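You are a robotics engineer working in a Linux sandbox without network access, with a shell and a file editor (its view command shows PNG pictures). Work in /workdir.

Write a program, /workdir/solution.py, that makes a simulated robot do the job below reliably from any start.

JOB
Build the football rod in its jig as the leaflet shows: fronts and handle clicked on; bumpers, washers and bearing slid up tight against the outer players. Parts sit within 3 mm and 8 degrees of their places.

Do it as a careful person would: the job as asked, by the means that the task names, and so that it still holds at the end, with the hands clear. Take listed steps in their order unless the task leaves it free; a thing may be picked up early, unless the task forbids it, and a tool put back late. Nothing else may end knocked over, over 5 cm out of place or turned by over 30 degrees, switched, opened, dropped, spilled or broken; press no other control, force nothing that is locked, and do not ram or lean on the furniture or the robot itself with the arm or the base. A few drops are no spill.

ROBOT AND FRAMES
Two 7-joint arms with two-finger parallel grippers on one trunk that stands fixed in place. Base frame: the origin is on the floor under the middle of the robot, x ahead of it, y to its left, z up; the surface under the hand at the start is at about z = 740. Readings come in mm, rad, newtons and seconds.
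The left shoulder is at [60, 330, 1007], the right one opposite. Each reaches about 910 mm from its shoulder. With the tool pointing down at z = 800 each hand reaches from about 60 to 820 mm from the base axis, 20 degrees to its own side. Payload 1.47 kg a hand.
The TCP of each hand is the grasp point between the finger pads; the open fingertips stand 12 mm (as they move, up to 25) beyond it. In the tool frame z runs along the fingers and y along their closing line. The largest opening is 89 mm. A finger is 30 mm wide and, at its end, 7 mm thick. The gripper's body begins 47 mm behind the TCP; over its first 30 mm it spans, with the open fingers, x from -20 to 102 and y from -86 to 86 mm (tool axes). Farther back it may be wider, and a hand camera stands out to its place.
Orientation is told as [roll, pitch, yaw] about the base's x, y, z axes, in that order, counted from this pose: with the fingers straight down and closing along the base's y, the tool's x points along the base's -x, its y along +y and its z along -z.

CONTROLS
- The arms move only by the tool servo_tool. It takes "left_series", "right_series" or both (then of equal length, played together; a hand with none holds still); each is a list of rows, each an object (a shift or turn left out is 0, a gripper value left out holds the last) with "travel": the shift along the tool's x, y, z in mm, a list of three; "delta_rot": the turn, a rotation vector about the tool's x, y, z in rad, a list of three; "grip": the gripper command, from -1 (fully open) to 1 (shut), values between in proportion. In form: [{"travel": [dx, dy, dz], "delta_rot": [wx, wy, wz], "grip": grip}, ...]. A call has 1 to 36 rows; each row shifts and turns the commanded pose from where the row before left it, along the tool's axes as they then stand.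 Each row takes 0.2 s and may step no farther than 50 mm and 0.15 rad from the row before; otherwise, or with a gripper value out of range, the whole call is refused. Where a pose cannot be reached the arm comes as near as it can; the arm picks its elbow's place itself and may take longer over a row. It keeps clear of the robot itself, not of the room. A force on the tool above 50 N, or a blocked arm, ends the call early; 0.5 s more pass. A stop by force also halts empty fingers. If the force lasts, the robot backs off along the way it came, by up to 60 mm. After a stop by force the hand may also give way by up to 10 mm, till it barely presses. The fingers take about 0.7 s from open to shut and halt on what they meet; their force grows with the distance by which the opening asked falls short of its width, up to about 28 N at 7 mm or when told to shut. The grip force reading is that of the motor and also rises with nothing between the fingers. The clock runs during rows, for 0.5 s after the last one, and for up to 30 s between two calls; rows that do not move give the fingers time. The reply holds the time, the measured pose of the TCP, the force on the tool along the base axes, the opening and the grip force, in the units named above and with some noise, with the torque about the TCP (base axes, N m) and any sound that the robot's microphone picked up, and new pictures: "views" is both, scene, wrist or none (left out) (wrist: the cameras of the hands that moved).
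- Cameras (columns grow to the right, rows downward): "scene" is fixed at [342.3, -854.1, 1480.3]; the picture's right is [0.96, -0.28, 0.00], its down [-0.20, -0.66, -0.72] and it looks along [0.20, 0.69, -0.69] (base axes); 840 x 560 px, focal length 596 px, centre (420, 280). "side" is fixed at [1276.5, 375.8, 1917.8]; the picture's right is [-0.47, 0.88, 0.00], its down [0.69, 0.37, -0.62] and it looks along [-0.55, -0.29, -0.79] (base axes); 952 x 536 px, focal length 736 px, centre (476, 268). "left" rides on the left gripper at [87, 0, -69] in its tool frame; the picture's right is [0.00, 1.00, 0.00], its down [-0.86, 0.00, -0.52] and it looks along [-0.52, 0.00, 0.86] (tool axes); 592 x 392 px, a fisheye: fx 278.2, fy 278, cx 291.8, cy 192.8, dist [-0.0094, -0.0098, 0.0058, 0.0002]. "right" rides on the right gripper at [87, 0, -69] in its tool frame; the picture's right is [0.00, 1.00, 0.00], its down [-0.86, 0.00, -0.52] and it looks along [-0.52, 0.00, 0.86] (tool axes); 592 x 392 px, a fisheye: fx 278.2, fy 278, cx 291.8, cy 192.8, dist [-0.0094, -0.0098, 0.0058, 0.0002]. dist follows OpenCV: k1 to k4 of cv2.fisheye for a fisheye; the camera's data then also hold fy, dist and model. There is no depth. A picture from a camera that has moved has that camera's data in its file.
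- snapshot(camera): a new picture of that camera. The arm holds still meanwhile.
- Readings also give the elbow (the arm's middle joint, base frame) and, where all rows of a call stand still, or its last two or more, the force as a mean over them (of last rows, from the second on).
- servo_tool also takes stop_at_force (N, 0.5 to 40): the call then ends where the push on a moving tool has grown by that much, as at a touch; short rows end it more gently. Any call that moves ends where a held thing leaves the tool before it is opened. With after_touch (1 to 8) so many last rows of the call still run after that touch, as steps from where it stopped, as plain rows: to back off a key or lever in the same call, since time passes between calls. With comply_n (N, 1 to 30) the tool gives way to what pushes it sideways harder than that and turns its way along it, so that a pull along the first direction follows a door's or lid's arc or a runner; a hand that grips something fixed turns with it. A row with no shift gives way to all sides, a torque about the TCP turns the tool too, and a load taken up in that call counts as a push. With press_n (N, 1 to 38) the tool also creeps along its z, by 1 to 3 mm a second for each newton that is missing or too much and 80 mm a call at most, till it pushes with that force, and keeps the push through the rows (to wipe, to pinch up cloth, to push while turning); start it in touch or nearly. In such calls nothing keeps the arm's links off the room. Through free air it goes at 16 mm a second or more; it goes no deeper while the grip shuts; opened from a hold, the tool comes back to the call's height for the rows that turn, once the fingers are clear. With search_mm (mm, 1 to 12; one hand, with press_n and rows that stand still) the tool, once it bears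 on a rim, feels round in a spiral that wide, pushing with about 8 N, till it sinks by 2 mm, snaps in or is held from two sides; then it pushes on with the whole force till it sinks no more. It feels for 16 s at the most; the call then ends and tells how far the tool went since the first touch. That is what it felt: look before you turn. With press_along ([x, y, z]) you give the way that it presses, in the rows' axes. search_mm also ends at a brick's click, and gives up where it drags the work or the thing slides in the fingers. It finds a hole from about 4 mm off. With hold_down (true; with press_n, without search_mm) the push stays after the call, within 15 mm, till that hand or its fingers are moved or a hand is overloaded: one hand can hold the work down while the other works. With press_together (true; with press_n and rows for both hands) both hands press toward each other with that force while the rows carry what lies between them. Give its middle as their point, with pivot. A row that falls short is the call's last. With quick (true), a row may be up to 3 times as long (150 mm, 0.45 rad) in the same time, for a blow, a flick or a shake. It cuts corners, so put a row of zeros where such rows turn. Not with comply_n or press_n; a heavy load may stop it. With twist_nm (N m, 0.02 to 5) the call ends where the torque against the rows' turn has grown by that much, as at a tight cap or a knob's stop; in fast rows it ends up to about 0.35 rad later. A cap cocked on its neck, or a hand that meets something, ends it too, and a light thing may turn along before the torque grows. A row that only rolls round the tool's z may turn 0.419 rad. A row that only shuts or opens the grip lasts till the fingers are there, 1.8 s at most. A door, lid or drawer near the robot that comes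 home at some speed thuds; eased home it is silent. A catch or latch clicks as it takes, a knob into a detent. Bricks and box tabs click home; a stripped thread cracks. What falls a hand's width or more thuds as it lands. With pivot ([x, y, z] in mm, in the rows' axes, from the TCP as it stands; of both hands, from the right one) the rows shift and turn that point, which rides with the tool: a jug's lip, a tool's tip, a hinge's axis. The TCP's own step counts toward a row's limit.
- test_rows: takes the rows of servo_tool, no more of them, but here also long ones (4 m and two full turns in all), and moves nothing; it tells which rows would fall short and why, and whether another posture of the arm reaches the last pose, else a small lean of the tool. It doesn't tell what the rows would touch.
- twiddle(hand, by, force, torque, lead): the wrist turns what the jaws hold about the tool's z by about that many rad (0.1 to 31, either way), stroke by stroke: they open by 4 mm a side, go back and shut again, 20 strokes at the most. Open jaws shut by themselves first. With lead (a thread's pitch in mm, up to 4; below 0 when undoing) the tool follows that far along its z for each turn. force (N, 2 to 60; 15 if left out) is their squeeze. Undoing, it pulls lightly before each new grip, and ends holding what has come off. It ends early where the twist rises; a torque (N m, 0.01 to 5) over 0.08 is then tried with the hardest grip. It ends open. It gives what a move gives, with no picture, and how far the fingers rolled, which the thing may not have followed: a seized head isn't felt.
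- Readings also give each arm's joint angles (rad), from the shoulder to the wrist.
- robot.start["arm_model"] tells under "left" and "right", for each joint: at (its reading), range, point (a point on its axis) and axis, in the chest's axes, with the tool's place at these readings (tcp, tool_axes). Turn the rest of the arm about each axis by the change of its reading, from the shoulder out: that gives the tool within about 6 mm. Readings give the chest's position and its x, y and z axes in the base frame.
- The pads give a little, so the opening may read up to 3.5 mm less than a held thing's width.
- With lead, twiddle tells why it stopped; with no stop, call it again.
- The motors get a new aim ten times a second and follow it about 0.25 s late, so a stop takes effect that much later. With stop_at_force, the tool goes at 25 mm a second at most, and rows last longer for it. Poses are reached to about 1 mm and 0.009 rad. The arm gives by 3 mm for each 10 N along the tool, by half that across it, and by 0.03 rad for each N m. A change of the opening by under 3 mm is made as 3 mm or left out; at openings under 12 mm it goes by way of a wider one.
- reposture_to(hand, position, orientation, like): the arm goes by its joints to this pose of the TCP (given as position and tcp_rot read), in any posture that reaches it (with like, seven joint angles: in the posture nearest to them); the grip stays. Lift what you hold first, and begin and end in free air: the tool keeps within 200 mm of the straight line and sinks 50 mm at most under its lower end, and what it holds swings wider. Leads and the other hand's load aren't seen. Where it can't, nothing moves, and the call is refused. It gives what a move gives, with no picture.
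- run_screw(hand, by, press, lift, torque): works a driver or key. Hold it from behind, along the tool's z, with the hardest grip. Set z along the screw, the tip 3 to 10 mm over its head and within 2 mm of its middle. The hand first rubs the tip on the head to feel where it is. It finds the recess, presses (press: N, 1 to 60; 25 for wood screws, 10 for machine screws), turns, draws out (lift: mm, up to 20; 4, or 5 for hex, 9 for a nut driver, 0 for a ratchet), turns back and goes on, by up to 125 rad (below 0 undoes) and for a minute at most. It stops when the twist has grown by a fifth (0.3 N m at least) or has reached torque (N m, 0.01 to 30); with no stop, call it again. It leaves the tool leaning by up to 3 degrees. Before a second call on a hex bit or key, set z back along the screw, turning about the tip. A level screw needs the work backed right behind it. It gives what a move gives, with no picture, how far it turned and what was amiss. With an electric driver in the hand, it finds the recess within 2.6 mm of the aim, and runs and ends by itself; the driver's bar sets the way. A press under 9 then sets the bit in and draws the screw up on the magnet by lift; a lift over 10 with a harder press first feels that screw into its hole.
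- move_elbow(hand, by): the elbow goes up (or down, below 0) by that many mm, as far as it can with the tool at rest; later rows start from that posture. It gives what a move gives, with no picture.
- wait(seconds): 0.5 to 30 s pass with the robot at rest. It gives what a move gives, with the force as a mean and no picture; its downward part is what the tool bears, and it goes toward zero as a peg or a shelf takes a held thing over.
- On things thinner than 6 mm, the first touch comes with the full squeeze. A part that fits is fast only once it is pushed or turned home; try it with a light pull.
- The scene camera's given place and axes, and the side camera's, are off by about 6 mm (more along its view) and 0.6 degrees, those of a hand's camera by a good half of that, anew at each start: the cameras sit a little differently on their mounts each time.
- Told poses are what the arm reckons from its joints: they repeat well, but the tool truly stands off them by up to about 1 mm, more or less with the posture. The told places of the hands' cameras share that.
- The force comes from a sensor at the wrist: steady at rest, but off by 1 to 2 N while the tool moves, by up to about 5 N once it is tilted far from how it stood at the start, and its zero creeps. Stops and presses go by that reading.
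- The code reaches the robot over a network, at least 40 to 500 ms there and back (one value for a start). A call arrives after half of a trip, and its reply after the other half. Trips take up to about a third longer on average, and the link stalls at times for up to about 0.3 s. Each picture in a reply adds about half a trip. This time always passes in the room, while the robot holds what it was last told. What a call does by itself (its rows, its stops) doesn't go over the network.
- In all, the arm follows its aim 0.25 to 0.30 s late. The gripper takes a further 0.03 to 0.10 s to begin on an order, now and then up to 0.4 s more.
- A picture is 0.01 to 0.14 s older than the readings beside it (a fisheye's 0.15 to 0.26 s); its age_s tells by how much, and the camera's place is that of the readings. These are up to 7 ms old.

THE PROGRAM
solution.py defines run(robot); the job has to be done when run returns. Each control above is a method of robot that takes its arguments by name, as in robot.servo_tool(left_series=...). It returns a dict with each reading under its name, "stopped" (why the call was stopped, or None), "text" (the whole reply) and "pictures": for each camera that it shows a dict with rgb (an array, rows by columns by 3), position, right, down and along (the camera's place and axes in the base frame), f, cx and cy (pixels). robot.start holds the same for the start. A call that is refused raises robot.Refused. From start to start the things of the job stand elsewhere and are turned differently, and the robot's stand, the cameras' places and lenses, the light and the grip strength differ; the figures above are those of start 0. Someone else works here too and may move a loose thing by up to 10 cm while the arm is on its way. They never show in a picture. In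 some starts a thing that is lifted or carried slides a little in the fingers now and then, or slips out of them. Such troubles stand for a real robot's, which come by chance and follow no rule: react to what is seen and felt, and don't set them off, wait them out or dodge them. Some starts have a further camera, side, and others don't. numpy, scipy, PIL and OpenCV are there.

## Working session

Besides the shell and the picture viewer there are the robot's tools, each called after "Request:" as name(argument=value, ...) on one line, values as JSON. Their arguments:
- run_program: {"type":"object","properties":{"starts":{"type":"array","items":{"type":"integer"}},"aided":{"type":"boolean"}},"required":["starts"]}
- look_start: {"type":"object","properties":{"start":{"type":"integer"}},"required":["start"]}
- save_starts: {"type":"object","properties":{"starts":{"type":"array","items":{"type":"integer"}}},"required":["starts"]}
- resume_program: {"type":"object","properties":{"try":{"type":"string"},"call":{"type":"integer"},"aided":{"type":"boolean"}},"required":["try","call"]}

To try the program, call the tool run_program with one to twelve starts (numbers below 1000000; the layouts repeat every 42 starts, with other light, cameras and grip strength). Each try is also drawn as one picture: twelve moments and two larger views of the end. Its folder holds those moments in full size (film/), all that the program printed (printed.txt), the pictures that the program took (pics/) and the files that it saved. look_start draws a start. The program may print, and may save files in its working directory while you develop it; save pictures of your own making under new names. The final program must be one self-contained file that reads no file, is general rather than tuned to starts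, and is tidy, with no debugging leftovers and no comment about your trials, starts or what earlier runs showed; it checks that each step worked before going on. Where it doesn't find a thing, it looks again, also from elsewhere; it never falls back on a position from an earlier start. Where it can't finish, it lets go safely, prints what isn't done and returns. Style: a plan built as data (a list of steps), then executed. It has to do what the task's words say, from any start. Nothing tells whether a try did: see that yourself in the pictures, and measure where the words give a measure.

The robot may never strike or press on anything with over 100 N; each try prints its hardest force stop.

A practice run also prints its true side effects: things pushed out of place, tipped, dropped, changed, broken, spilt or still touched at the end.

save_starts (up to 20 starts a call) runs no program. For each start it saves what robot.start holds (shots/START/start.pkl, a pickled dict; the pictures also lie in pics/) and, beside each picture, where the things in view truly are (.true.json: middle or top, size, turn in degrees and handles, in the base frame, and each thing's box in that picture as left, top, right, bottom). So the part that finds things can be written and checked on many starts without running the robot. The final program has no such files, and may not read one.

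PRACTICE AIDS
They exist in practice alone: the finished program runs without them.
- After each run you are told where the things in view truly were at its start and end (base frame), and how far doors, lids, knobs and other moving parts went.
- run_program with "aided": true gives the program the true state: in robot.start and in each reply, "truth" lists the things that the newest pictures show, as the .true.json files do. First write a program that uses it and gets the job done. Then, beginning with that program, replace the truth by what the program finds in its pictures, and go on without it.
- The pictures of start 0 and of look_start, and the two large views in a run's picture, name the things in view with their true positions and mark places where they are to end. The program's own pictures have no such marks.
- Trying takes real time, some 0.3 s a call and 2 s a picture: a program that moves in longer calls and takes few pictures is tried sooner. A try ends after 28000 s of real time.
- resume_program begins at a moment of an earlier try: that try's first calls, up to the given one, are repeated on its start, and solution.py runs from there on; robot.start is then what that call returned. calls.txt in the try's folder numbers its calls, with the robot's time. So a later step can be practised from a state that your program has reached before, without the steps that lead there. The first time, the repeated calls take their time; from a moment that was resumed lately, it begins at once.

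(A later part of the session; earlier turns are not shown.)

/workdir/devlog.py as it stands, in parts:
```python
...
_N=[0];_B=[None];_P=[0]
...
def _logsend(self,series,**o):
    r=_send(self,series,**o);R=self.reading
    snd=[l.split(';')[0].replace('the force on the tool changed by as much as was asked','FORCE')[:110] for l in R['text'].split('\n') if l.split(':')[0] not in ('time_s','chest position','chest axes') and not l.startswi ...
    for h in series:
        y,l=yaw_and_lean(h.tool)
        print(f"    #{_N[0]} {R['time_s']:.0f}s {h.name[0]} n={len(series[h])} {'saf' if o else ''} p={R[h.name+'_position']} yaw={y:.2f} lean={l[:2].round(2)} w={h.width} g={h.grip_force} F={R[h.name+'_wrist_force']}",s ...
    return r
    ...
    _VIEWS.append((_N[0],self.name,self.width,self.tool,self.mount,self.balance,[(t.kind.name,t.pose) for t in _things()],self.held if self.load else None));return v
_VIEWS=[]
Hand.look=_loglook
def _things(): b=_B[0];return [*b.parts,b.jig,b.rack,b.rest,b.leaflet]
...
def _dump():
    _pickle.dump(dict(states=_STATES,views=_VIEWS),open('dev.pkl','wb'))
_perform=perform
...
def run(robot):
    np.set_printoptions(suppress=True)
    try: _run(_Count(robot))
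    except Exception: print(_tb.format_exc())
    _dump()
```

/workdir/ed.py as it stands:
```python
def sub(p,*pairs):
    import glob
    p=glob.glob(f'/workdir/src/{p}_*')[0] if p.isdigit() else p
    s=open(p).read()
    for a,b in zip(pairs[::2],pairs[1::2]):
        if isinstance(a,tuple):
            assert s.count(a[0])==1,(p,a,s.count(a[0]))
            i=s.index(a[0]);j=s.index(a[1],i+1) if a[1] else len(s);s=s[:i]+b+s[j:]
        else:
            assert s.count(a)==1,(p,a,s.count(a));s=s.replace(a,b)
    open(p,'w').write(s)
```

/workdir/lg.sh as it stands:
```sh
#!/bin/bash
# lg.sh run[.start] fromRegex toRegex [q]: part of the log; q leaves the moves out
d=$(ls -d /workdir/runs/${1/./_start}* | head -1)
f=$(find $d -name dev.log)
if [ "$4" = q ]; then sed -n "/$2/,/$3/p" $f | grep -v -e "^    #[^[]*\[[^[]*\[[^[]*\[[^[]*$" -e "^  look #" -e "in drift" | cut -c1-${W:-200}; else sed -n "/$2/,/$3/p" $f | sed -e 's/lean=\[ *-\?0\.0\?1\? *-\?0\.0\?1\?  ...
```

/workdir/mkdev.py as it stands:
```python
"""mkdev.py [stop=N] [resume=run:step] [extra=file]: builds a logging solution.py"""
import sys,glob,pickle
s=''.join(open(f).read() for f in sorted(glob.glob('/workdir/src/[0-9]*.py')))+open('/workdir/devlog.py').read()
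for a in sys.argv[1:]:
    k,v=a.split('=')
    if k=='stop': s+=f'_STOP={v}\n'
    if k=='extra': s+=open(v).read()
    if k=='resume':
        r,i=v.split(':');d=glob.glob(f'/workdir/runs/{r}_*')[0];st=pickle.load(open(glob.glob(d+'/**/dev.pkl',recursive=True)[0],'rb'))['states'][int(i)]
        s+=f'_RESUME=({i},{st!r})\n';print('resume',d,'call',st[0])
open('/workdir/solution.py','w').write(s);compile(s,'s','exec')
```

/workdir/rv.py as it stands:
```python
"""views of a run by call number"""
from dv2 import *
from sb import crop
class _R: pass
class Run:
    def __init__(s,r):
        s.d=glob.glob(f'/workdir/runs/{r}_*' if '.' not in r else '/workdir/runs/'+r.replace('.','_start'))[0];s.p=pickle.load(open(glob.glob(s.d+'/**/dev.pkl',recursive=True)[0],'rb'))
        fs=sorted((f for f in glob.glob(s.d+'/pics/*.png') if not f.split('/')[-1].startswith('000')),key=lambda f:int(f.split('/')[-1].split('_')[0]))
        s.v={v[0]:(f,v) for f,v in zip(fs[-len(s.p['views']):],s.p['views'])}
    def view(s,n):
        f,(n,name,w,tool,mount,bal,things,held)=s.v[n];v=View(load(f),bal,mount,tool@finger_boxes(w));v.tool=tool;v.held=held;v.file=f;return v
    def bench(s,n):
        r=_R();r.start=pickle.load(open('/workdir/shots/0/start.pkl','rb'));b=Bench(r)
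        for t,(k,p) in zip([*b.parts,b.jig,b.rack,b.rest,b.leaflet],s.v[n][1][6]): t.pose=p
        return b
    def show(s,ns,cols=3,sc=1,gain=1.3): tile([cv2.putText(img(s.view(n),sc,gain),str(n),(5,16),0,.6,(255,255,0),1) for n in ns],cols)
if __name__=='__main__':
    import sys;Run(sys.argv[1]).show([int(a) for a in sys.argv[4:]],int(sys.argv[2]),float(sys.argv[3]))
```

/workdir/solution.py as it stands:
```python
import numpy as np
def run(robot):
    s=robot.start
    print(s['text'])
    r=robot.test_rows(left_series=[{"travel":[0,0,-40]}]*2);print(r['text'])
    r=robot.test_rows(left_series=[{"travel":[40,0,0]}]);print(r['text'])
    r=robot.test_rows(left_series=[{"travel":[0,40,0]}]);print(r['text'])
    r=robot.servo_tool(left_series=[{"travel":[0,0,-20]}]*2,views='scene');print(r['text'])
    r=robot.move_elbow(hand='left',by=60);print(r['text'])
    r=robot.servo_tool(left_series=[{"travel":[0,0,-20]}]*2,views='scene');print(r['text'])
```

```bash
cd /workdir && W=190 ./lg.sh 016.4 "STEP 9" "STEP 10" q | head -70; cat dv2.py; sed -n 1,30p sb.py
```

```text
STEP 9 lay the rod over the pins after call 74 t=167 cpu=23
  fit rod in sight_rod a=0.48/365 d=[0.  2.2 0.1] [ 0.   0.  -1.3] at [793.  -98.7 772.1] truth [788.0, -100.0, 772.0] yaw 178.0 tilt 90 err [5.  1.3 0.1]
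  find_hole: [ 0.69 -2.25 -0.21]
  fit rod in sight_rod a=0.57/336 d=[-0.  -1.5  0.1] [-0.   0.  -0.1] at [791.1 -98.6 771.5] truth [788.0, -100.0, 772.0] yaw 178.0 tilt 90 err [ 3.1  1.4 -0.5]
  find_hole: [ 0.81 -1.   -0.29]
lay the rod over the pins: the rod is not in both hands
    #83 185s l n=25 saf p=[786.1, 71.6, 802.6] yaw=1.54 lean=[-0.   -0.31] w=0.0 g=21.8 F=[-0.2, 0.1, 0.6] ['stopped in row 3 (left hand): FORCE']
    #83 185s r n=25 saf p=[781.0, -234.9, 791.0] yaw=-1.60 lean=[-0.01 -0.3 ] w=16.0 g=28.7 F=[0.3, -1.5, 0.3] ['stopped in row 3 (left hand): FORCE']
  fit rod in sight_rod a=0.43/402 d=[-0.   1.6  0. ] [ 0.  -0.   0.3] at [775.7 -99.7 812.8] truth [792.0, -100.0, 772.0] yaw 178.0 tilt 90 err [-16.3   0.3  40.8]
  find_hole: [ 0.59 -8.75  0.35]
  fit rod in sight_rod a=0.46/363 d=[-0.   0.2 -0. ] [0.  0.  0.5] at [778.5 -99.8 813.7] truth [792.0, -100.0, 772.0] yaw 178.0 tilt 90 err [-13.5   0.2  41.7]
  find_hole: [0.57 8.75 0.13]
lay the rod over the pins: the rod is not in both hands
    #95 199s l n=25 saf p=[775.2, 70.8, 796.7] yaw=1.56 lean=[-0.01 -0.29] w=0.0 g=22.8 F=[0.1, 0.0, -0.1] ['stopped in row 8 (right hand): FORCE']
    #95 199s r n=25 saf p=[771.6, -235.0, 799.4] yaw=-1.59 lean=[-0.01 -0.3 ] w=0.0 g=20.9 F=[-0.1, -0.9, 1.2] ['stopped in row 8 (right hand): FORCE']
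  fit rod in sight_rod a=0.41/406 d=[-0.   0.5 -0. ] [ 0. -0.  2.] at [758.8 -99.7 825.6] truth [794.0, -100.0, 772.0] yaw 178.0 tilt 90 err [-35.2   0.3  53.6]
  find_hole: [ 0.05 -4.25 -1.34]
  scan in find_rack_and_rod [(0.76, 709.0, -115.0), (0.73, 706.0, -115.0), (0.63, 709.0, -109.0), (0.61, 706.0, -109.0), (0.49, 696.0, -3.0)] 5.4s
  scan in find_rack_and_rod [(0.78, 794.0, -100.0), (0.78, 794.0, -106.0), (0.72, 792.0, -178.0), (0.68, 795.0, -32.0), (0.67, 786.0, -209.0)] 2.5s
  scan in find_sleeve [(0.78, 782.0, -438.0), (0.74, 784.0, -441.0), (0.47, 794.0, -329.0), (0.14, 781.0, -513.0)] 0.0s
lay the rod over the pins: a hole of the rod is not where it should be
  fit rod in sight_rod a=0.72/385 d=[-0.  -1.1 -0. ] [ 0.  -0.  -0.1] at [793.1 -99.2 772.4] truth [794.0, -100.0, 772.0] yaw 178.0 tilt 90 err [-0.9  0.8  0.4]
  find_hole: [ 0.83 -2.75  0.17]
  fit rod in sight_rod a=0.33/342 d=[0.  2.6 0. ] [ 0.   0.  -0.2] at [794.3 -99.3 772.7] truth [794.0, -100.0, 772.0] yaw 178.0 tilt 90 err [0.3 0.7 0.7]
  find_hole: [ 0.86 -0.25 -0.01]
  scan in find_rack_and_rod [(0.77, 709.0, -115.0), (0.75, 706.0, -115.0), (0.63, 709.0, -109.0), (0.6, 706.0, -109.0), (0.5, 696.0, -3.0)] 5.3s
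  scan in find_rack_and_rod [(0.8, 794.0, -98.0), (0.79, 794.0, -106.0), (0.73, 791.0, -179.0), (0.69, 786.0, -197.0), (0.69, 795.0, -32.0)] 2.4s
  scan in find_sleeve [(0.79, 782.0, -438.0), (0.75, 782.0, -440.0), (0.48, 792.0, -327.0), (0.14, 780.0, -512.0)] 0.0s
lay the rod over the pins: a hole of the rod is not where it should be
  fit rod in sight_rod a=0.76/383 d=[ 0.  -1.7  0. ] [-0. -0. -0.] at [793.2 -98.7 772.5] truth [794.0, -100.0, 772.0] yaw 178.0 tilt 90 err [-0.8  1.3  0.5]
  find_hole: [ 0.82 -3.    0.14]
  fit rod in sight_rod a=0.79/337 d=[-0.   2.5 -0.1] [-0.   0.   0.2] at [794.2 -98.7 772.9] truth [794.0, -100.0, 772.0] yaw 178.0 tilt 90 err [0.2 1.3 0.9]
  find_hole: [ 0.84 -1.    0.11]
lay the rod over the pins: the rod is not in both hands
    #125 268s l n=25 saf p=[787.0, 71.4, 802.3] yaw=1.54 lean=[-0.02 -0.31] w=0.0 g=22.6 F=[0.0, -0.1, 0.1] ['stopped in row 2 (right hand): FORCE']
    #125 268s r n=25 saf p=[781.9, -235.0, 801.9] yaw=-1.60 lean=[-0.01 -0.3 ] w=0.0 g=22.9 F=[0.6, -1.1, 0.5] ['stopped in row 2 (right hand): FORCE']
  fit rod in sight_rod a=0.39/399 d=[-0.   0.7 -0. ] [ 0. -0.  0.] at [ 778.9 -100.8  814.9] truth [796.0, -100.0, 772.0] yaw 178.0 tilt 90 err [-17.1  -0.8  42.9]
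  find_hole: [ 0.66 -8.    0.41]
  fit rod in sight_rod a=0.54/358 d=[-0.   0.9  0. ] [-0.   0.   0.2] at [ 780.7 -100.8  815.4] truth [796.0, -100.0, 772.0] yaw 178.0 tilt 90 err [-15.3  -0.8  43.4]
  find_hole: [0.58 9.5  0.25]
lay the rod over the pins: the rod is not in both hands
    #135 281s l n=25 saf p=[779.7, 70.7, 790.7] yaw=1.55 lean=[-0.01 -0.3 ] w=0.0 g=22.9 F=[0.0, 0.1, 0.2] ['stopped in row 10 (left hand): FORCE']
    #135 281s r n=25 saf p=[772.5, -234.8, 791.9] yaw=-1.59 lean=[-0.01 -0.29] w=0.0 g=22.8 F=[0.5, -1.1, 0.3] ['stopped in row 10 (left hand): FORCE']
  fit rod in sight_rod a=0.59/402 d=[-0.  -2.4 -0.1] [ 0.  0. -0.] at [769.1 -99.4 821.1] truth [803.0, -101.0, 772.0] yaw 179.0 tilt 90 err [-33.9   1.6  49.1]
  find_hole: [  0.04 -11.75   0.79]
  scan in find_rack_and_rod [(0.75, 709.0, -115.0), (0.72, 706.0, -115.0), (0.63, 709.0, -109.0), (0.6, 706.0, -109.0), (0.5, 696.0, -3.0)] 5.6s
  scan in find_rack_and_rod [(0.82, 803.0, -101.0), (0.8, 803.0, -106.0), (0.74, 801.0, -178.0), (0.68, 804.0, -31.0), (0.5, 716.0, -166.0)] 2.6s
  scan in find_sleeve [(0.79, 795.0, -438.0), (0.72, 795.0, -443.0), (0.44, 804.0, -330.0), (0.13, 795.0, -515.0)] 0.0s
lay the rod over the pins: a hole of the rod is not where it should be
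  fit rod in sight_rod a=0.78/378 d=[-0.  -3.7  0. ] [ 0.   0.  -1.2] at [807.  -99.5 774.3] truth [803.0, -101.0, 772.0] yaw 179.0 tilt 90 err [4.  1.5 2.3]
  find_hole: [ 0.75 -3.   -0.26]
  fit rod in sight_rod a=0.87/336 d=[-0.   1.  -0.1] [-0.  -0.   0.1] at [802.5 -99.4 772.5] truth [803.0, -101.0, 772.0] yaw 179.0 tilt 90 err [-0.5  1.6  0.5]
  find_hole: [ 0.86 -0.5   0.15]
  fit rod in sight_rod a=0.80/283 d=[-0.   0.1  1.6] [ 0.  -0.1 -0.4] at [ 597.8 -175.7  809. ] truth [597.0, -175.0, 810.0] yaw -178.0 tilt 90 err [ 0.8 -0.7 -1. ]
  find_hole: [ 0.87 -0.75  0.12]
  fit rod in sight_rod a=0.80/213 d=[-0.   0.7  0.4] [-0.  -0.  -0.2] at [ 596.4 -175.6  810.9] truth [597.0, -175.0, 810.0] yaw -178.0 tilt 90 err [-0.6 -0.6  0.9]
  find_hole: [0.87 1.5  0.19]
    #162 330s l n=7 saf p=[587.3, -5.6, 810.5] yaw=1.57 lean=[ 0.   -0.55] w=15.6 g=27.5 F=[0.6, 3.6, -1.2] ['stopped in row 7 (right hand): FORCE']
    #162 330s r n=7 saf p=[588.2, -310.5, 808.7] yaw=-1.57 lean=[ 0.01 -0.56] w=15.6 g=27.9 F=[0.0, -3.6, 1.1] ['stopped in row 7 (right hand): FORCE']
  fit rod in sight_rod a=0.77/342 d=[-0.   0.3 -0.5] [-0.  -0.1 -0.1] at [ 596.1 -175.   795.5] truth [596.0, -176.0, 796.0] yaw -180.0 tilt 90 err [ 0.1  1.  -0.5]
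  find_hole: [ 0.88 -2.    0.03]
  fit rod in sight_rod a=0.99/332 d=[ 0.   0.1 -0.8] [ 0.  -0.  -0.1] at [ 595.9 -175.   795.8] truth [596.0, -176.0, 796.0] yaw -180.0 tilt 90 err [-0.1  1.  -0.2]
  find_hole: [0.87 0.   0.03]
STEP 10 click the right front on after call 166 t=334 cpu=51
from dv import load,save,truth,glob,json,pickle
import glob as _g
for f in sorted(_g.glob('/workdir/src/[0-9]*.py')): exec(compile(open(f).read(),f,'exec'))
def draw(view,fit,s=2,gain=1.4):
    im=cv2.resize(np.clip(view.rgb*gain,0,255).astype(np.uint8),None,fx=s,fy=s,interpolation=cv2.INTER_CUBIC);k=0
    for v,pts,pix,acr,w in fit.matches:
        m=fit.miss[k:k+len(w)];k+=len(w)
        if v is view:
            for p,ww,mm in zip(pix+acr*m[:,None],w,m):
                cv2.circle(im,tuple(int(q) for q in (p+.5)*s),1 if s>2 else 0,(0,255,0) if ww>.3 and abs(mm)<1 else (255,0,255),-1)
    return im
ML,MR=np.load('/workdir/tmp/M0l.npy'),np.load('/workdir/tmp/M0r.npy')
def V0(run,n):
    f=glob.glob(f'/workdir/runs/{run}_start0/pics/{n:03d}_*.png')[0];p=load(f);return View(p,white_balance(load(f"/workdir/shots/0/pics/000_{f.split("_")[-1]}")),ML if 'left' in f else MR if 'right' in f else np.eye(4))
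def grid(v,cx,cy,z,hx,hy,s=6,step=10,gain=1.8):
    A,B=np.meshgrid(np.arange(hx,-hx,-1/s),np.arange(hy,-hy,-1/s),indexing='ij')
    im=np.clip(v.sample(v.pixels(np.stack([cx+A,cy+B,np.full_like(A,z)],-1)))*gain,0,255).astype(np.uint8)
    for a in np.arange(-hx//step*step+step,hx,step): im[int((hx-a)*s),::4]=(255,0,0) if a==0 else (255,255,0)
    for b in np.arange(-hy//step*step+step,hy,step): im[::4,int((hy-b)*s)]=(255,0,0) if b==0 else (255,255,0)
    return im
def tile(ims,cols,f='/workdir/tmp/a.png'):
    h=max(i.shape[0] for i in ims)+3;w=max(i.shape[1] for i in ims)+3
    ims=[cv2.copyMakeBorder(np.ascontiguousarray(i),0,h-i.shape[0],0,w-i.shape[1],0) for i in ims]
    while len(ims)%cols: ims.append(np.zeros_like(ims[0]))
    save(f,np.vstack([np.hstack(ims[i:i+cols]) for i in range(0,len(ims),cols)]))
CAM=pose((87,0,-69));CAM[:3,:3]=np.array([[0,1,0],[-.8556,0,-.5177],[-.5177,0,.8556]]).T
def VW(run,n,w):
    v=V0(run,n);v.tool=v.told@inverse(CAM);v.blockers=list(v.tool@finger_boxes(w));return v
def wire(im,v,boxes,s,col=(0,255,255)):
    for B in boxes:
        c=apply(B,corners((-1,1),(-1,1),(-1,1)))
        for i in range(8):
            for k in (1,2,4):
                if not i&k:
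                    p=v.pixels(np.linspace(c[i],c[i|k],10));cv2.polylines(im,[((p+.5)*s).astype(np.int32)],False,col,1)
    return im
def img(v,s=2,gain=1.4): return cv2.resize(np.clip(v.rgb*gain,0,255).astype(np.uint8),None,fx=s,fy=s,interpolation=cv2.INTER_CUBIC)
"""shape bundle: refine shape parameters on many views"""
from dv2 import *
def support(solid,n): return (n@solid.points.T).max(1)
def bundle(build,theta,free,obs,iters=4,radius=3,prior=1.5):
    # obs: list of dict(view,name,T,sig,others)
    theta=dict(theta)
    for it in range(iters):
        rows=[];rhs=[];cache={}
        N=len(free)+6*len(obs)
        ag=[]
        for k,o in enumerate(obs):
            if o['name'] not in cache:
                cache[o['name']]=[build(o['name'],theta)]+[build(o['name'],{**theta,f:theta[f]+.2}) for f in free]
            S=cache[o['name']];v=o['view']
            o.setdefault('T0',o['T'])
            f=fit_pose([v],S[0],o['T0'],o['sig'],(8,5,3,2),o.get('others',()),o['T0']);o['fit']=f;T=f.pose;ag.append(round(f.agreement,2))
            e=model_edges(v,S[0],T,o.get('others',()),2.);pts,pix,acr,w=match_edges(v,e,T,radius)
            n=e[2];miss=np.sum((v.pixels(apply(T,pts))-pix)*acr,1)
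            ppm=np.sum((v.pixels(apply(T,pts+.1*n))-v.pixels(apply(T,pts)))*acr,1)*10
            own=np.argmin([np.abs(support(s,n)-np.sum(pts*n,1))+np.maximum((pts@s.planes[:,:3].T+s.planes[:,3]).max(1),0)+(0 if s.colour else 9) for s in S[0]],0)
            A=np.zeros((len(pts),N))
            for j in range(len(free)):
                for i in set(own):
                    m=own==i;A[m,j]=(support(S[j+1][i],n[m])-support(S[0][i],n[m]))/.2*ppm[m]
            for j in range(6):
                d=np.zeros(6);d[j]=1e-3
                A[:,len(free)+6*k+j]=np.sum((v.pixels(apply(T@pose(d[:3],d[3:]),pts))-v.pixels(apply(T,pts)))*acr,1)*1e3
            ww=np.sqrt(.3*w/(1+(miss/1.5)**2)**2)
            rows.append(A*ww[:,None]);rhs.append(-miss*ww)
            P=np.zeros((6,N));sig=np.maximum(o['sig'],1e-4);P[range(6),len(free)+6*k+np.arange(6)]=1/sig;rows.append(P);rhs.append(-f.x/sig)
```

```bash
cd /workdir && W=190 ./lg.sh 016.4 "STEP 9" "STEP 10" | grep -v -e scan -e "fit rod" -e find_hole | sed -n '1,16p;62,82p'; python rv.py 016.4 2 0.9 77 78 108 109
```

```text
STEP 9 lay the rod over the pins after call 74 t=167 cpu=23
    #75 173s l n=15  p=[781.2, 70.2, 826.4] yaw=1.53 lean=[-0.02 -0.3 ] w=36.0 g=0.1 F=[0.0, -0.1, 0.0] 
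    #76 178s r n=15  p=[772.0, -232.0, 825.8] yaw=-1.60 lean=[-0.01 -0.3 ] w=36.4 g=0.1 F=[0.7, -1.0, -0.1] 
  look #77 left by sight_rod/<genexpr> w=36.0
  look #78 right by sight_rod/<genexpr> w=36.4
    #79 180s l n=1  p=[784.2, 72.4, 807.3] yaw=1.54 lean=[-0.01 -0.3 ] w=36.0 g=0.1 F=[0.1, -0.2, 0.0] 
    #79 180s r n=1  p=[775.8, -234.4, 808.8] yaw=-1.60 lean=[-0.01 -0.3 ] w=36.4 g=0.0 F=[0.2, -0.8, 0.2] 
    #80 181s l n=1  p=[784.4, 71.1, 808.4] yaw=1.54 lean=[-0.01 -0.3 ] w=36.0 g=0.1 F=[0.0, -0.2, 0.0] 
    #81 183s l n=4 saf p=[785.8, 71.7, 798.1] yaw=1.54 lean=[-0.01 -0.3 ] w=36.0 g=0.2 F=[0.0, -0.4, -0.2] 
    #81 183s r n=4 saf p=[780.9, -234.2, 790.9] yaw=-1.60 lean=[-0.01 -0.3 ] w=36.4 g=0.0 F=[0.3, -1.0, 0.2] 
    #82 184s l n=1  p=[785.8, 71.6, 802.5] yaw=1.54 lean=[-0.  -0.3] w=0.0 g=22.8 F=[-2.1, 0.9, 5.9] 
    #82 184s r n=1  p=[780.3, -234.9, 791.2] yaw=-1.60 lean=[-0.01 -0.3 ] w=16.0 g=28.0 F=[0.7, -1.8, 0.5] 
lay the rod over the pins: the rod is not in both hands
    #83 185s l n=25 saf p=[786.1, 71.6, 802.6] yaw=1.54 lean=[-0.   -0.31] w=0.0 g=21.8 F=[-0.2, 0.1, 0.6] ['stopped in row 3 (left hand): FORCE']
    #83 185s r n=25 saf p=[781.0, -234.9, 791.0] yaw=-1.60 lean=[-0.01 -0.3 ] w=16.0 g=28.7 F=[0.3, -1.5, 0.3] ['stopped in row 3 (left hand): FORCE']
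    #84 186s l n=1  p=[786.0, 71.6, 802.0] yaw=1.54 lean=[-0.   -0.31] w=27.9 g=0.0 F=[0.2, -0.2, 0.1] 
    #119 262s l n=1  p=[785.9, 71.1, 810.6] yaw=1.54 lean=[-0.01 -0.3 ] w=36.0 g=0.0 F=[-0.1, 0.0, 0.0] 
    #119 262s r n=1  p=[778.1, -234.7, 810.2] yaw=-1.60 lean=[-0.01 -0.3 ] w=36.0 g=0.1 F=[0.6, -1.1, 0.4] 
    #120 262s l n=1  p=[785.7, 71.3, 809.5] yaw=1.54 lean=[-0.01 -0.3 ] w=36.0 g=0.1 F=[0.0, -0.2, -0.3] 
    #121 263s l n=1  p=[785.7, 71.3, 809.6] yaw=1.54 lean=[-0.01 -0.3 ] w=36.0 g=0.0 F=[0.0, -0.2, -0.3] 
    #122 264s l n=1  p=[785.7, 71.2, 809.6] yaw=1.54 lean=[-0.01 -0.3 ] w=36.0 g=0.1 F=[0.2, -0.1, -0.1] 
    #123 265s l n=4 saf p=[787.6, 71.2, 803.9] yaw=1.54 lean=[-0.01 -0.3 ] w=36.0 g=0.1 F=[-0.1, -0.1, 0.1] 
    #123 265s r n=4 saf p=[781.3, -234.9, 799.0] yaw=-1.60 lean=[-0.01 -0.3 ] w=36.0 g=0.1 F=[0.4, -1.2, 0.4] 
    #124 267s l n=1  p=[787.4, 71.2, 804.0] yaw=1.54 lean=[-0.02 -0.31] w=0.0 g=22.4 F=[-0.1, -0.2, 0.0] 
    #124 267s r n=1  p=[781.9, -234.6, 801.9] yaw=-1.60 lean=[-0.01 -0.3 ] w=0.0 g=22.6 F=[-0.6, -1.2, 3.7] 
lay the rod over the pins: the rod is not in both hands
    #125 268s l n=25 saf p=[787.0, 71.4, 802.3] yaw=1.54 lean=[-0.02 -0.31] w=0.0 g=22.6 F=[0.0, -0.1, 0.1] ['stopped in row 2 (right hand): FORCE']
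    #125 268s r n=25 saf p=[781.9, -235.0, 801.9] yaw=-1.60 lean=[-0.01 -0.3 ] w=0.0 g=22.9 F=[0.6, -1.1, 0.5] ['stopped in row 2 (right hand): FORCE']
    #126 269s l n=1  p=[787.1, 71.5, 802.6] yaw=1.54 lean=[-0.02 -0.31] w=11.9 g=0.0 F=[0.1, -0.1, 0.1] 
    #126 269s r n=1  p=[781.5, -235.0, 801.4] yaw=-1.60 lean=[-0.01 -0.3 ] w=11.9 g=0.0 F=[0.5, -1.1, 0.4] 
    #127 271s l n=3  p=[773.8, 72.5, 845.5] yaw=1.54 lean=[-0.01 -0.3 ] w=11.9 g=0.0 F=[0.0, -0.1, -0.1] 
    #127 271s r n=3  p=[767.8, -234.7, 844.3] yaw=-1.60 lean=[-0.01 -0.3 ] w=11.9 g=0.1 F=[0.3, -1.1, 0.5] 
    #128 272s l n=2  p=[769.3, 70.7, 868.1] yaw=1.54 lean=[-0.01 -0.3 ] w=36.0 g=0.1 F=[0.1, -0.2, -0.1] 
    #129 273s r n=2  p=[758.4, -234.6, 867.8] yaw=-1.60 lean=[-0.01 -0.3 ] w=36.0 g=0.1 F=[0.5, -1.2, 0.6] 
  look #130 left by sight_rod/<genexpr> w=36.0
  look #131 right by sight_rod/<genexpr> w=36.0
    #132 275s l n=1  p=[772.2, 70.9, 851.4] yaw=1.55 lean=[-0.01 -0.3 ] w=36.0 g=0.0 F=[0.1, -0.1, -0.1] 
```

```bash
cd /workdir && grep -v -e ^right -e ^chest -e moment -e grip_force -e width -e wrist_force runs/017_start4/printed.txt | cut -c1-400
```

```text
taken
left hand would fall short: row 1, 2 (row 1: joint 1 at its end (1 is at the shoulder); short by 26.0 mm and 0.0 rad; another posture of the arm reaches the last pose)
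left hand would fall short: row 1 (row 1: joint 1 at its end (1 is at the shoulder); short by 39.0 mm and 0.0 rad; another posture of the arm reaches the last pose)
left hand would fall short: row 1 (row 1: joint 1 at its end (1 is at the shoulder); short by 40.0 mm and 0.0 rad; another posture of the arm reaches the last pose)
time_s: 424.4
left_position: [571.3, -62.2, 844.1]
left_tcp_rot: [0.009, -0.003, -3.128]
left_joint angles: [3.056, -1.365, -1.602, 1.288, -1.358, 1.59, 1.216]
left_elbow: [351.0, 301.9, 1064.9]
left hand out of reach, approached as far as the arm can: row 1 (row 1: joint 1 at its end (1 is at the shoulder); short by 6.0 mm and 0.0 rad)
left joints allow a turn about the tool's z of: [4.189, -1.745]
time_s: 425.4
left_position: [571.4, -62.4, 844.0]
left_tcp_rot: [0.009, -0.003, -3.128]
left_joint angles: [3.056, -1.365, -1.604, 1.288, -1.358, 1.59, 1.216]
left_elbow: [351.0, 301.9, 1064.9]
left hand out of reach, approached as far as the arm can: row 1
time_s: 426.4
left_position: [571.7, -61.5, 855.3]
left_tcp_rot: [0.009, -0.003, -3.128]
left_joint angles: [3.06, -1.349, -1.595, 1.278, -1.346, 1.606, 1.211]
left_elbow: [349.1, 301.0, 1069.9]
left hand out of reach, approached as far as the arm can: row 1 (row 1: joint 1 at its end (1 is at the shoulder); short by 9.0 mm and 0.0 rad)
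left joints allow a turn about the tool's z of: [4.189, -1.745]
```

View /workdir/tmp/a.png

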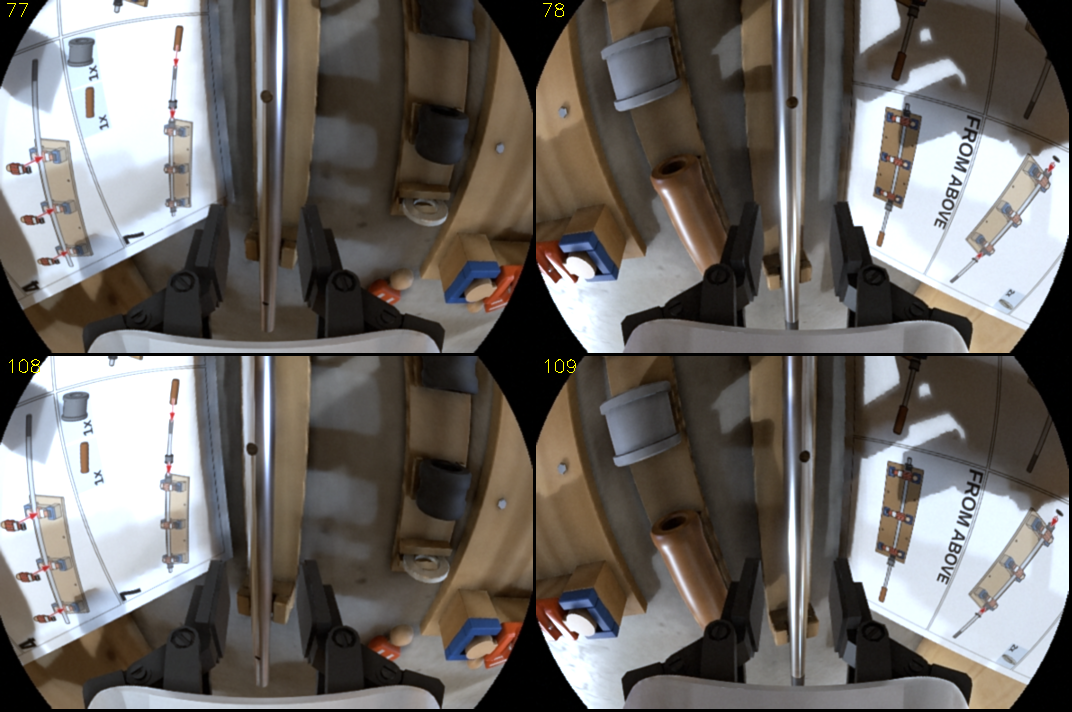

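```bash
cd /workdir && python - <<'E'
from ed import sub
sub('devlog.py',"""and not l.startswith(('left','right','truth'))]""","""and (l.startswith(('left hand','right hand')) or not l.startswith(('left','right','truth')))]""",
"""F={R[h.name+'_wrist_force']}",snd or '')""","""F={R[h.name+'_wrist_force']} j={np.round(R[h.name+'_joint angles'],1).tolist()}".replace(', ',' '),snd or '')
        _JOINTS.append((_N[0],h.name,h.tool,R[h.name+'_joint angles'],R[h.name+'_elbow']))""",
"_VIEWS=[]\n","_VIEWS=[];_JOINTS=[]\n","views=_VIEWS)","views=_VIEWS,joints=_JOINTS)")
sub('mkdev.py',"glob.glob(f'/workdir/runs/{r}_*')[0]","glob.glob('/workdir/runs/'+r.replace('.','_start') if '.' in r else f'/workdir/runs/{r}_*')[0]")
E
cat > lg.sh <<'E'
#!/bin/bash
# lg.sh run[.start] fromRegex toRegex [q|j]: part of the log; q leaves the moves out, j shows joints
case $1 in *.*) d=/workdir/runs/${1/./_start};; *) d=$(ls -d /workdir/runs/${1}* | head -1);; esac
f=$(find $d -name dev.log)
if [ "$4" = q ]; then sed -n "/$2/,/$3/p" $f | grep -v -e "^    #[^'\"]*$" -e "^  look #" -e "in drift" -e "FORCE'\]$" | sed -e 's/ j=\[[^]]*\]//' | cut -c1-${W:-200}
elif [ "$4" = j ]; then sed -n "/$2/,/$3/p" $f | grep -e "^    #" -e "^[^ ]" | sed -e 's/lean=\[ *-\?0\.0\?1\? *-\?0\.0\?1\? *\] //' -e 's/ w=.* j=/ j=/' | cut -c1-${W:-200}
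else sed -n "/$2/,/$3/p" $f | sed -e 's/lean=\[ *-\?0\.0\?1\? *-\?0\.0\?1\? *\] //' -e 's/ j=\[[^]]*\]//' | cut -c1-${W:-200}; fi
E
python mkdev.py stop=10
```

```text
(no output)
```

Request:
run_program(starts=[4], aided=true)

```text
start 4: the program ran to its end; ended at 326 s after 157 calls; force stops 0; side effects: none; picture: runs/018_start4/film.png
truly, at the start (base frame, mm): player back middle [380.0, -258.0, 747.0], turned -99.0 degrees; player back middle [367.0, -478.0, 747.0], turned 101.0 degrees; player back middle [576.0, -336.0, 747.0], turned 75.0 degrees; football rod middle [788.0, -100.0, 772.0], turned 178.0 degrees; rod washer middle [693.0, 73.0, 764.0], turned -175.0 degrees; rod bumper middle [697.0, 23.0, 763.0], turned -175.0 degrees; rod bumper middle [703.0, -41.0, 763.0], turned -175.0 degrees; rod washer middle [707.0, -91.0, 764.0], turned -175.0 degrees; rod bearing middle [712.0, -146.0, 767.0], turned -175.0 degrees; player front middle [509.0, 195.0, 747.0], turned -64.0 degrees; player front middle [697.0, 215.0, 747.0], turned 152.0 degrees; player front middle [633.0, 340.0, 747.0], turned -108.0 degrees; rod handle middle [721.0, -261.0, 764.0], turned -175.0 degrees; fittings rack middle [708.0, -116.0, 749.0], turned -85.0 degrees
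truly, at the end (base frame, mm): player back middle [582.0, -65.0, 789.0], turned -90.0 degrees; player back middle [582.0, 120.0, 789.0], turned -90.0 degrees; player back middle [582.0, -250.0, 789.0], turned -90.0 degrees; football rod middle [596.0, -175.0, 796.0], turned 0.0 degrees; rod washer middle [693.0, 73.0, 764.0], turned -175.0 degrees; rod bumper middle [697.0, 23.0, 763.0], turned -175.0 degrees; rod bumper middle [703.0, -41.0, 763.0], turned -175.0 degrees; rod washer middle [707.0, -91.0, 764.0], turned -175.0 degrees; rod bearing middle [712.0, -146.0, 767.0], turned -175.0 degrees; player front middle [509.0, 195.0, 747.0], turned -64.0 degrees; player front middle [697.0, 215.0, 747.0], turned 152.0 degrees; player front middle [633.0, 340.0, 747.0], turned -108.0 degrees; rod handle middle [721.0, -261.0, 764.0], turned -175.0 degrees
#83 lay the rod over the pins: the rod is not in both hands
#94 lay the rod over the pins: a hole of the rod is not where it should be
#102 lay the rod over the pins: the rod is not in both hands
#113 lay the rod over the pins: a hole of the rod is not where it should be
#125 lay the rod over the pins: the rod is not in both hands
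#136 lay the rod over the pins: a hole of the rod is not where it should be
#157 Not done: click the right front on; click the middle front on; click the left front on; slide the left bumper
```

```bash
cd /workdir && W=230 ./lg.sh 018.4 "STEP 0" "STEP 10" j | awk 'NR<=110' | grep -v " n=1 " | cut -c5-
```

```text
 0 find the jig after call 0 t=0 cpu=1
 1 learn the left camera after call 0 t=0 cpu=4
#1 6s r n=13  p=[329.1 -480.3 999.5] yaw=-1.57 j=[0.6 -0.9 -0.8 2.4 -0.6 1.5 -1.5] 
#2 9s l n=6  p=[616.5 131.0 857.1] yaw=0.30 j=[0.4 0.5 -0.0 1.7 0.0 1.0 -2.5] 
#4 12s l n=12  p=[580.3 158.1 858.2] yaw=1.57 j=[0.5 0.4 -0.3 1.9 0.1 0.9 -1.3] 
#6 16s l n=15  p=[542.9 120.3 857.8] yaw=3.14 j=[0.8 0.3 -0.5 2.0 0.2 0.9 0.3] 
#8 18s l n=6  p=[516.4 130.5 833.3] yaw=3.13 lean=[-0.19 -0.46] j=[0.7 0.2 -0.2 2.5 0.4 -0.0 0.1] 
 2 learn the right camera after call 9 t=18 cpu=5
#10 23s l n=16  p=[329.7 480.0 999.8] yaw=1.57 j=[0.7 -1.0 -0.8 2.4 -0.7 1.6 -1.4] 
#11 26s r n=11  p=[617.4 -261.7 858.6] yaw=-0.30 j=[2.4 -0.8 -2.0 1.8 -0.8 1.1 -2.2] 
#13 30s r n=12  p=[580.8 -288.5 858.5] yaw=-1.57 j=[2.4 -0.5 -2.2 2.0 -0.5 0.9 -1.1] 
#15 34s r n=15  p=[543.6 -251.1 857.9] yaw=-3.14 j=[2.5 -0.3 -2.3 2.1 -0.3 0.8 0.4] 
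#17 37s r n=6  p=[515.6 -255.3 832.4] yaw=3.14 lean=[ 0.08 -0.49] j=[2.8 -0.1 -2.8 2.6 -0.8 -0.1 0.8] 
 3 find the rack and the rod after call 18 t=37 cpu=5
#19 44s r n=28  p=[688.2 -104.7 976.8] yaw=0.00 j=[3.1 -1.0 -2.1 0.9 -0.8 1.6 -2.5] 
#21 55s r n=14  p=[737.9 -444.2 904.1] yaw=-1.57 lean=[-0.04 -0.29] j=[2.4 -0.8 -2.3 1.5 -0.7 0.9 -1.3] 
 4 find the backs after call 22 t=55 cpu=12
#23 58s r n=7  p=[520.1 -302.5 990.4] yaw=-1.57 j=[1.8 0.2 -1.8 2.0 0.2 1.2 -1.7] 
 5 find the fronts after call 24 t=58 cpu=16
#25 65s r n=6  p=[330.9 -479.7 1000.1] yaw=-1.57 j=[2.0 0.7 -2.6 2.5 0.3 1.3 -2.4] 
#26 68s l n=6  p=[520.4 302.4 990.8] yaw=1.57 j=[1.5 -0.2 -1.4 2.0 -0.3 1.2 -1.3] 
 6 lay the left back in its nest after call 27 t=68 cpu=19
#28 74s l n=6  p=[329.9 479.3 1000.5] yaw=1.57 j=[0.7 -1.0 -0.8 2.4 -0.7 1.6 -1.4] 
#29 82s r n=36  p=[359.0 -478.8 836.4] yaw=0.18 j=[1.2 1.3 -1.8 2.6 1.2 1.5 1.6] 
#34 86s r n=4 saf p=[359.4 -479.5 766.3] yaw=0.18 j=[1.2 1.3 -1.6 2.6 1.5 1.4 1.6] 
#36 96s r n=36  p=[435.1 -390.3 785.3] yaw=3.13 j=[1.4 1.1 -1.5 2.5 1.3 1.2 -1.0] 
#37 104s r n=36  p=[543.0 39.5 784.2] yaw=-3.14 j=[1.5 1.3 -1.4 1.5 1.3 1.4 0.0] 
#38 106s r n=10  p=[588.4 120.2 823.9] yaw=-3.14 j=[1.2 1.3 -1.3 0.9 1.2 1.5 0.3] 
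#43 112s r n=7 saf p=[589.6 119.6 807.8] yaw=3.14 j=[1.2 1.3 -1.3 0.9 1.2 1.5 0.3] 
#45 115s r n=2  p=[588.7 120.1 840.1] yaw=3.14 j=[1.2 1.3 -1.3 0.9 1.2 1.6 0.3] 
 7 lay the middle back in its nest after call 46 t=115 cpu=20
#47 119s r n=13  p=[388.2 -259.2 812.0] yaw=2.99 j=[1.9 1.1 -1.7 2.6 1.2 1.3 -0.5] 
#53 124s r n=4 saf p=[389.2 -259.9 766.3] yaw=2.99 j=[1.9 1.1 -1.5 2.6 1.4 1.2 -0.5] 
#55 133s r n=32  p=[591.2 -64.6 824.2] yaw=3.14 j=[1.4 1.2 -1.4 1.6 1.2 1.4 -0.2] 
#58 136s r n=7 saf p=[591.7 -65.1 807.9] yaw=3.14 j=[1.4 1.2 -1.4 1.6 1.2 1.4 -0.2] 
#60 139s r n=2  p=[591.1 -65.4 840.6] yaw=3.14 j=[1.4 1.2 -1.4 1.6 1.2 1.4 -0.1] 
 8 lay the right back in its nest after call 61 t=139 cpu=20
#62 145s r n=26  p=[568.0 -333.8 810.6] yaw=-0.26 j=[0.4 0.4 -0.4 2.1 0.2 0.7 -3.1] 
#66 149s r n=4 saf p=[567.5 -333.7 765.6] yaw=-0.26 j=[0.2 0.5 -0.2 2.1 0.2 0.6 -3.0] 
#68 159s r n=36  p=[589.8 -259.9 820.4] yaw=-3.14 j=[0.8 0.5 -0.8 1.9 0.5 0.9 -0.2] 
#69 160s r n=2  p=[591.8 -249.5 824.3] yaw=-3.14 j=[0.9 0.5 -0.8 1.9 0.5 0.9 -0.2] 
#72 163s r n=7 saf p=[590.5 -250.3 807.7] yaw=3.14 j=[0.8 0.6 -0.8 1.9 0.5 0.8 -0.2] 
#74 166s r n=2  p=[589.8 -250.2 839.6] yaw=-3.14 j=[0.9 0.5 -0.8 1.9 0.5 0.9 -0.2] 
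 9 lay the rod over the pins after call 75 t=166 cpu=21
#76 171s l n=15  p=[778.3 70.9 824.6] yaw=1.53 lean=[-0.01 -0.3 ] j=[3.0 -1.4 -1.9 0.9 -1.4 1.3 -0.8] 
#77 176s r n=15  p=[768.8 -234.0 824.9] yaw=-1.61 lean=[-0.01 -0.3 ] j=[0.4 0.8 -0.4 1.4 0.4 0.7 -1.6] 
#82 181s l n=4 saf p=[785.4 70.3 803.9] yaw=1.54 lean=[-0.01 -0.3 ] j=[3.1 -1.5 -1.6 0.8 -1.7 1.4 -0.8] ['left hand out of reach, approached as far as the arm can: row 2 (row 2: joint 1 at its end (1 is at the should']
#82 181s r n=4 saf p=[777.2 -234.3 797.3] yaw=-1.60 lean=[-0.01 -0.3 ] j=[0.4 0.9 -0.4 1.3 0.4 0.7 -1.6] ['left hand out of reach, approached as far as the arm can: row 2 (row 2: joint 1 at its end (1 is at the should']
the rod over the pins: the rod is not in both hands
#84 183s l n=25 saf p=[785.4 70.3 803.0] yaw=1.54 lean=[-0.01 -0.3 ] j=[3.1 -1.5 -1.6 0.8 -1.7 1.4 -0.8] ['stopped in row 2 (right hand): FORCE']
#84 183s r n=25 saf p=[778.1 -235.0 798.0] yaw=-1.60 lean=[-0.01 -0.3 ] j=[0.4 0.9 -0.4 1.3 0.4 0.7 -1.6] ['stopped in row 2 (right hand): FORCE']
#86 186s l n=3  p=[772.3 71.0 845.5] yaw=1.54 lean=[-0.01 -0.3 ] j=[3.0 -1.5 -1.6 0.9 -1.7 1.4 -0.8] 
#86 186s r n=3  p=[764.2 -234.0 840.4] yaw=-1.61 lean=[-0.01 -0.3 ] j=[0.4 0.8 -0.4 1.4 0.3 0.7 -1.6] 
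#87 188s l n=2  p=[767.6 72.2 866.2] yaw=1.53 lean=[-0.01 -0.3 ] j=[3.0 -1.4 -1.5 1.0 -1.7 1.4 -0.8] 
#88 189s r n=2  p=[755.2 -232.8 866.9] yaw=-1.62 lean=[-0.01 -0.3 ] j=[0.5 0.7 -0.4 1.4 0.3 0.7 -1.5] 
#90 193s l n=14  p=[329.0 479.6 997.2] yaw=1.57 j=[1.3 -1.6 -0.8 2.3 -1.0 2.1 -1.0] 
#91 196s r n=14  p=[687.6 -104.6 976.4] yaw=-0.01 j=[0.4 0.8 -0.1 0.9 0.1 1.5 -2.8] 
#93 207s r n=14  p=[737.3 -442.5 903.8] yaw=-1.57 lean=[-0.05 -0.3 ] j=[0.2 0.6 -0.4 1.5 0.4 0.8 -2.0] 
the rod over the pins: a hole of the rod is not where it should be
#95 211s l n=15  p=[781.8 74.1 824.4] yaw=1.54 lean=[-0.01 -0.29] j=[3.0 -1.5 -1.6 0.9 -1.7 1.4 -0.8] 
#96 213s r n=6  p=[770.7 -231.2 826.5] yaw=-1.61 lean=[-0.01 -0.3 ] j=[0.4 0.8 -0.4 1.4 0.3 0.7 -1.6] 
#101 217s l n=4 saf p=[787.2 72.8 803.1] yaw=1.55 lean=[-0.01 -0.3 ] j=[3.1 -1.5 -1.6 0.8 -1.7 1.3 -0.8] ['left hand out of reach, approached as far as the arm can: row 2 (row 2: joint 1 at its end (1 is at the should']
#101 217s r n=4 saf p=[779.3 -234.9 797.5] yaw=-1.60 lean=[-0.01 -0.3 ] j=[0.4 0.9 -0.4 1.3 0.4 0.7 -1.6] ['left hand out of reach, approached as far as the arm can: row 2 (row 2: joint 1 at its end (1 is at the should']
the rod over the pins: the rod is not in both hands
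#103 219s l n=25 saf p=[786.9 72.6 803.0] yaw=1.55 lean=[-0.01 -0.3 ] j=[3.1 -1.5 -1.6 0.8 -1.7 1.3 -0.8] ['stopped in row 3 (right hand): FORCE']
#103 219s r n=25 saf p=[779.6 -235.0 797.8] yaw=-1.60 lean=[-0.01 -0.3 ] j=[0.4 0.9 -0.4 1.3 0.4 0.7 -1.6] ['stopped in row 3 (right hand): FORCE']
#105 222s l n=3  p=[773.5 73.3 845.5] yaw=1.55 lean=[-0.01 -0.3 ] j=[3.0 -1.4 -1.6 0.9 -1.7 1.4 -0.8] 
#105 222s r n=3  p=[766.4 -235.2 840.4] yaw=-1.60 lean=[-0.01 -0.3 ] j=[0.4 0.8 -0.4 1.4 0.3 0.7 -1.6] 
#106 223s l n=2  p=[766.2 71.3 866.8] yaw=1.55 lean=[-0.01 -0.3 ] j=[3.0 -1.4 -1.6 1.0 -1.6 1.4 -0.8] 
#107 225s r n=2  p=[758.9 -235.7 868.5] yaw=-1.60 lean=[-0.01 -0.3 ] j=[0.5 0.7 -0.4 1.4 0.3 0.7 -1.6] 
#109 229s l n=14  p=[329.4 479.9 997.7] yaw=1.57 j=[1.2 -1.6 -0.8 2.3 -1.0 2.1 -1.0] 
#110 232s r n=14  p=[688.0 -104.6 976.6] yaw=0.00 j=[0.4 0.8 -0.1 0.9 0.1 1.5 -2.8] 
#112 244s r n=14  p=[739.3 -444.8 903.7] yaw=-1.57 lean=[-0.04 -0.3 ] j=[0.2 0.6 -0.4 1.5 0.4 0.8 -2.0] 
the rod over the pins: a hole of the rod is not where it should be
#114 248s l n=15  p=[783.0 73.2 823.7] yaw=1.54 lean=[-0.01 -0.3 ] j=[3.0 -1.5 -1.7 0.9 -1.6 1.3 -0.8] 
```

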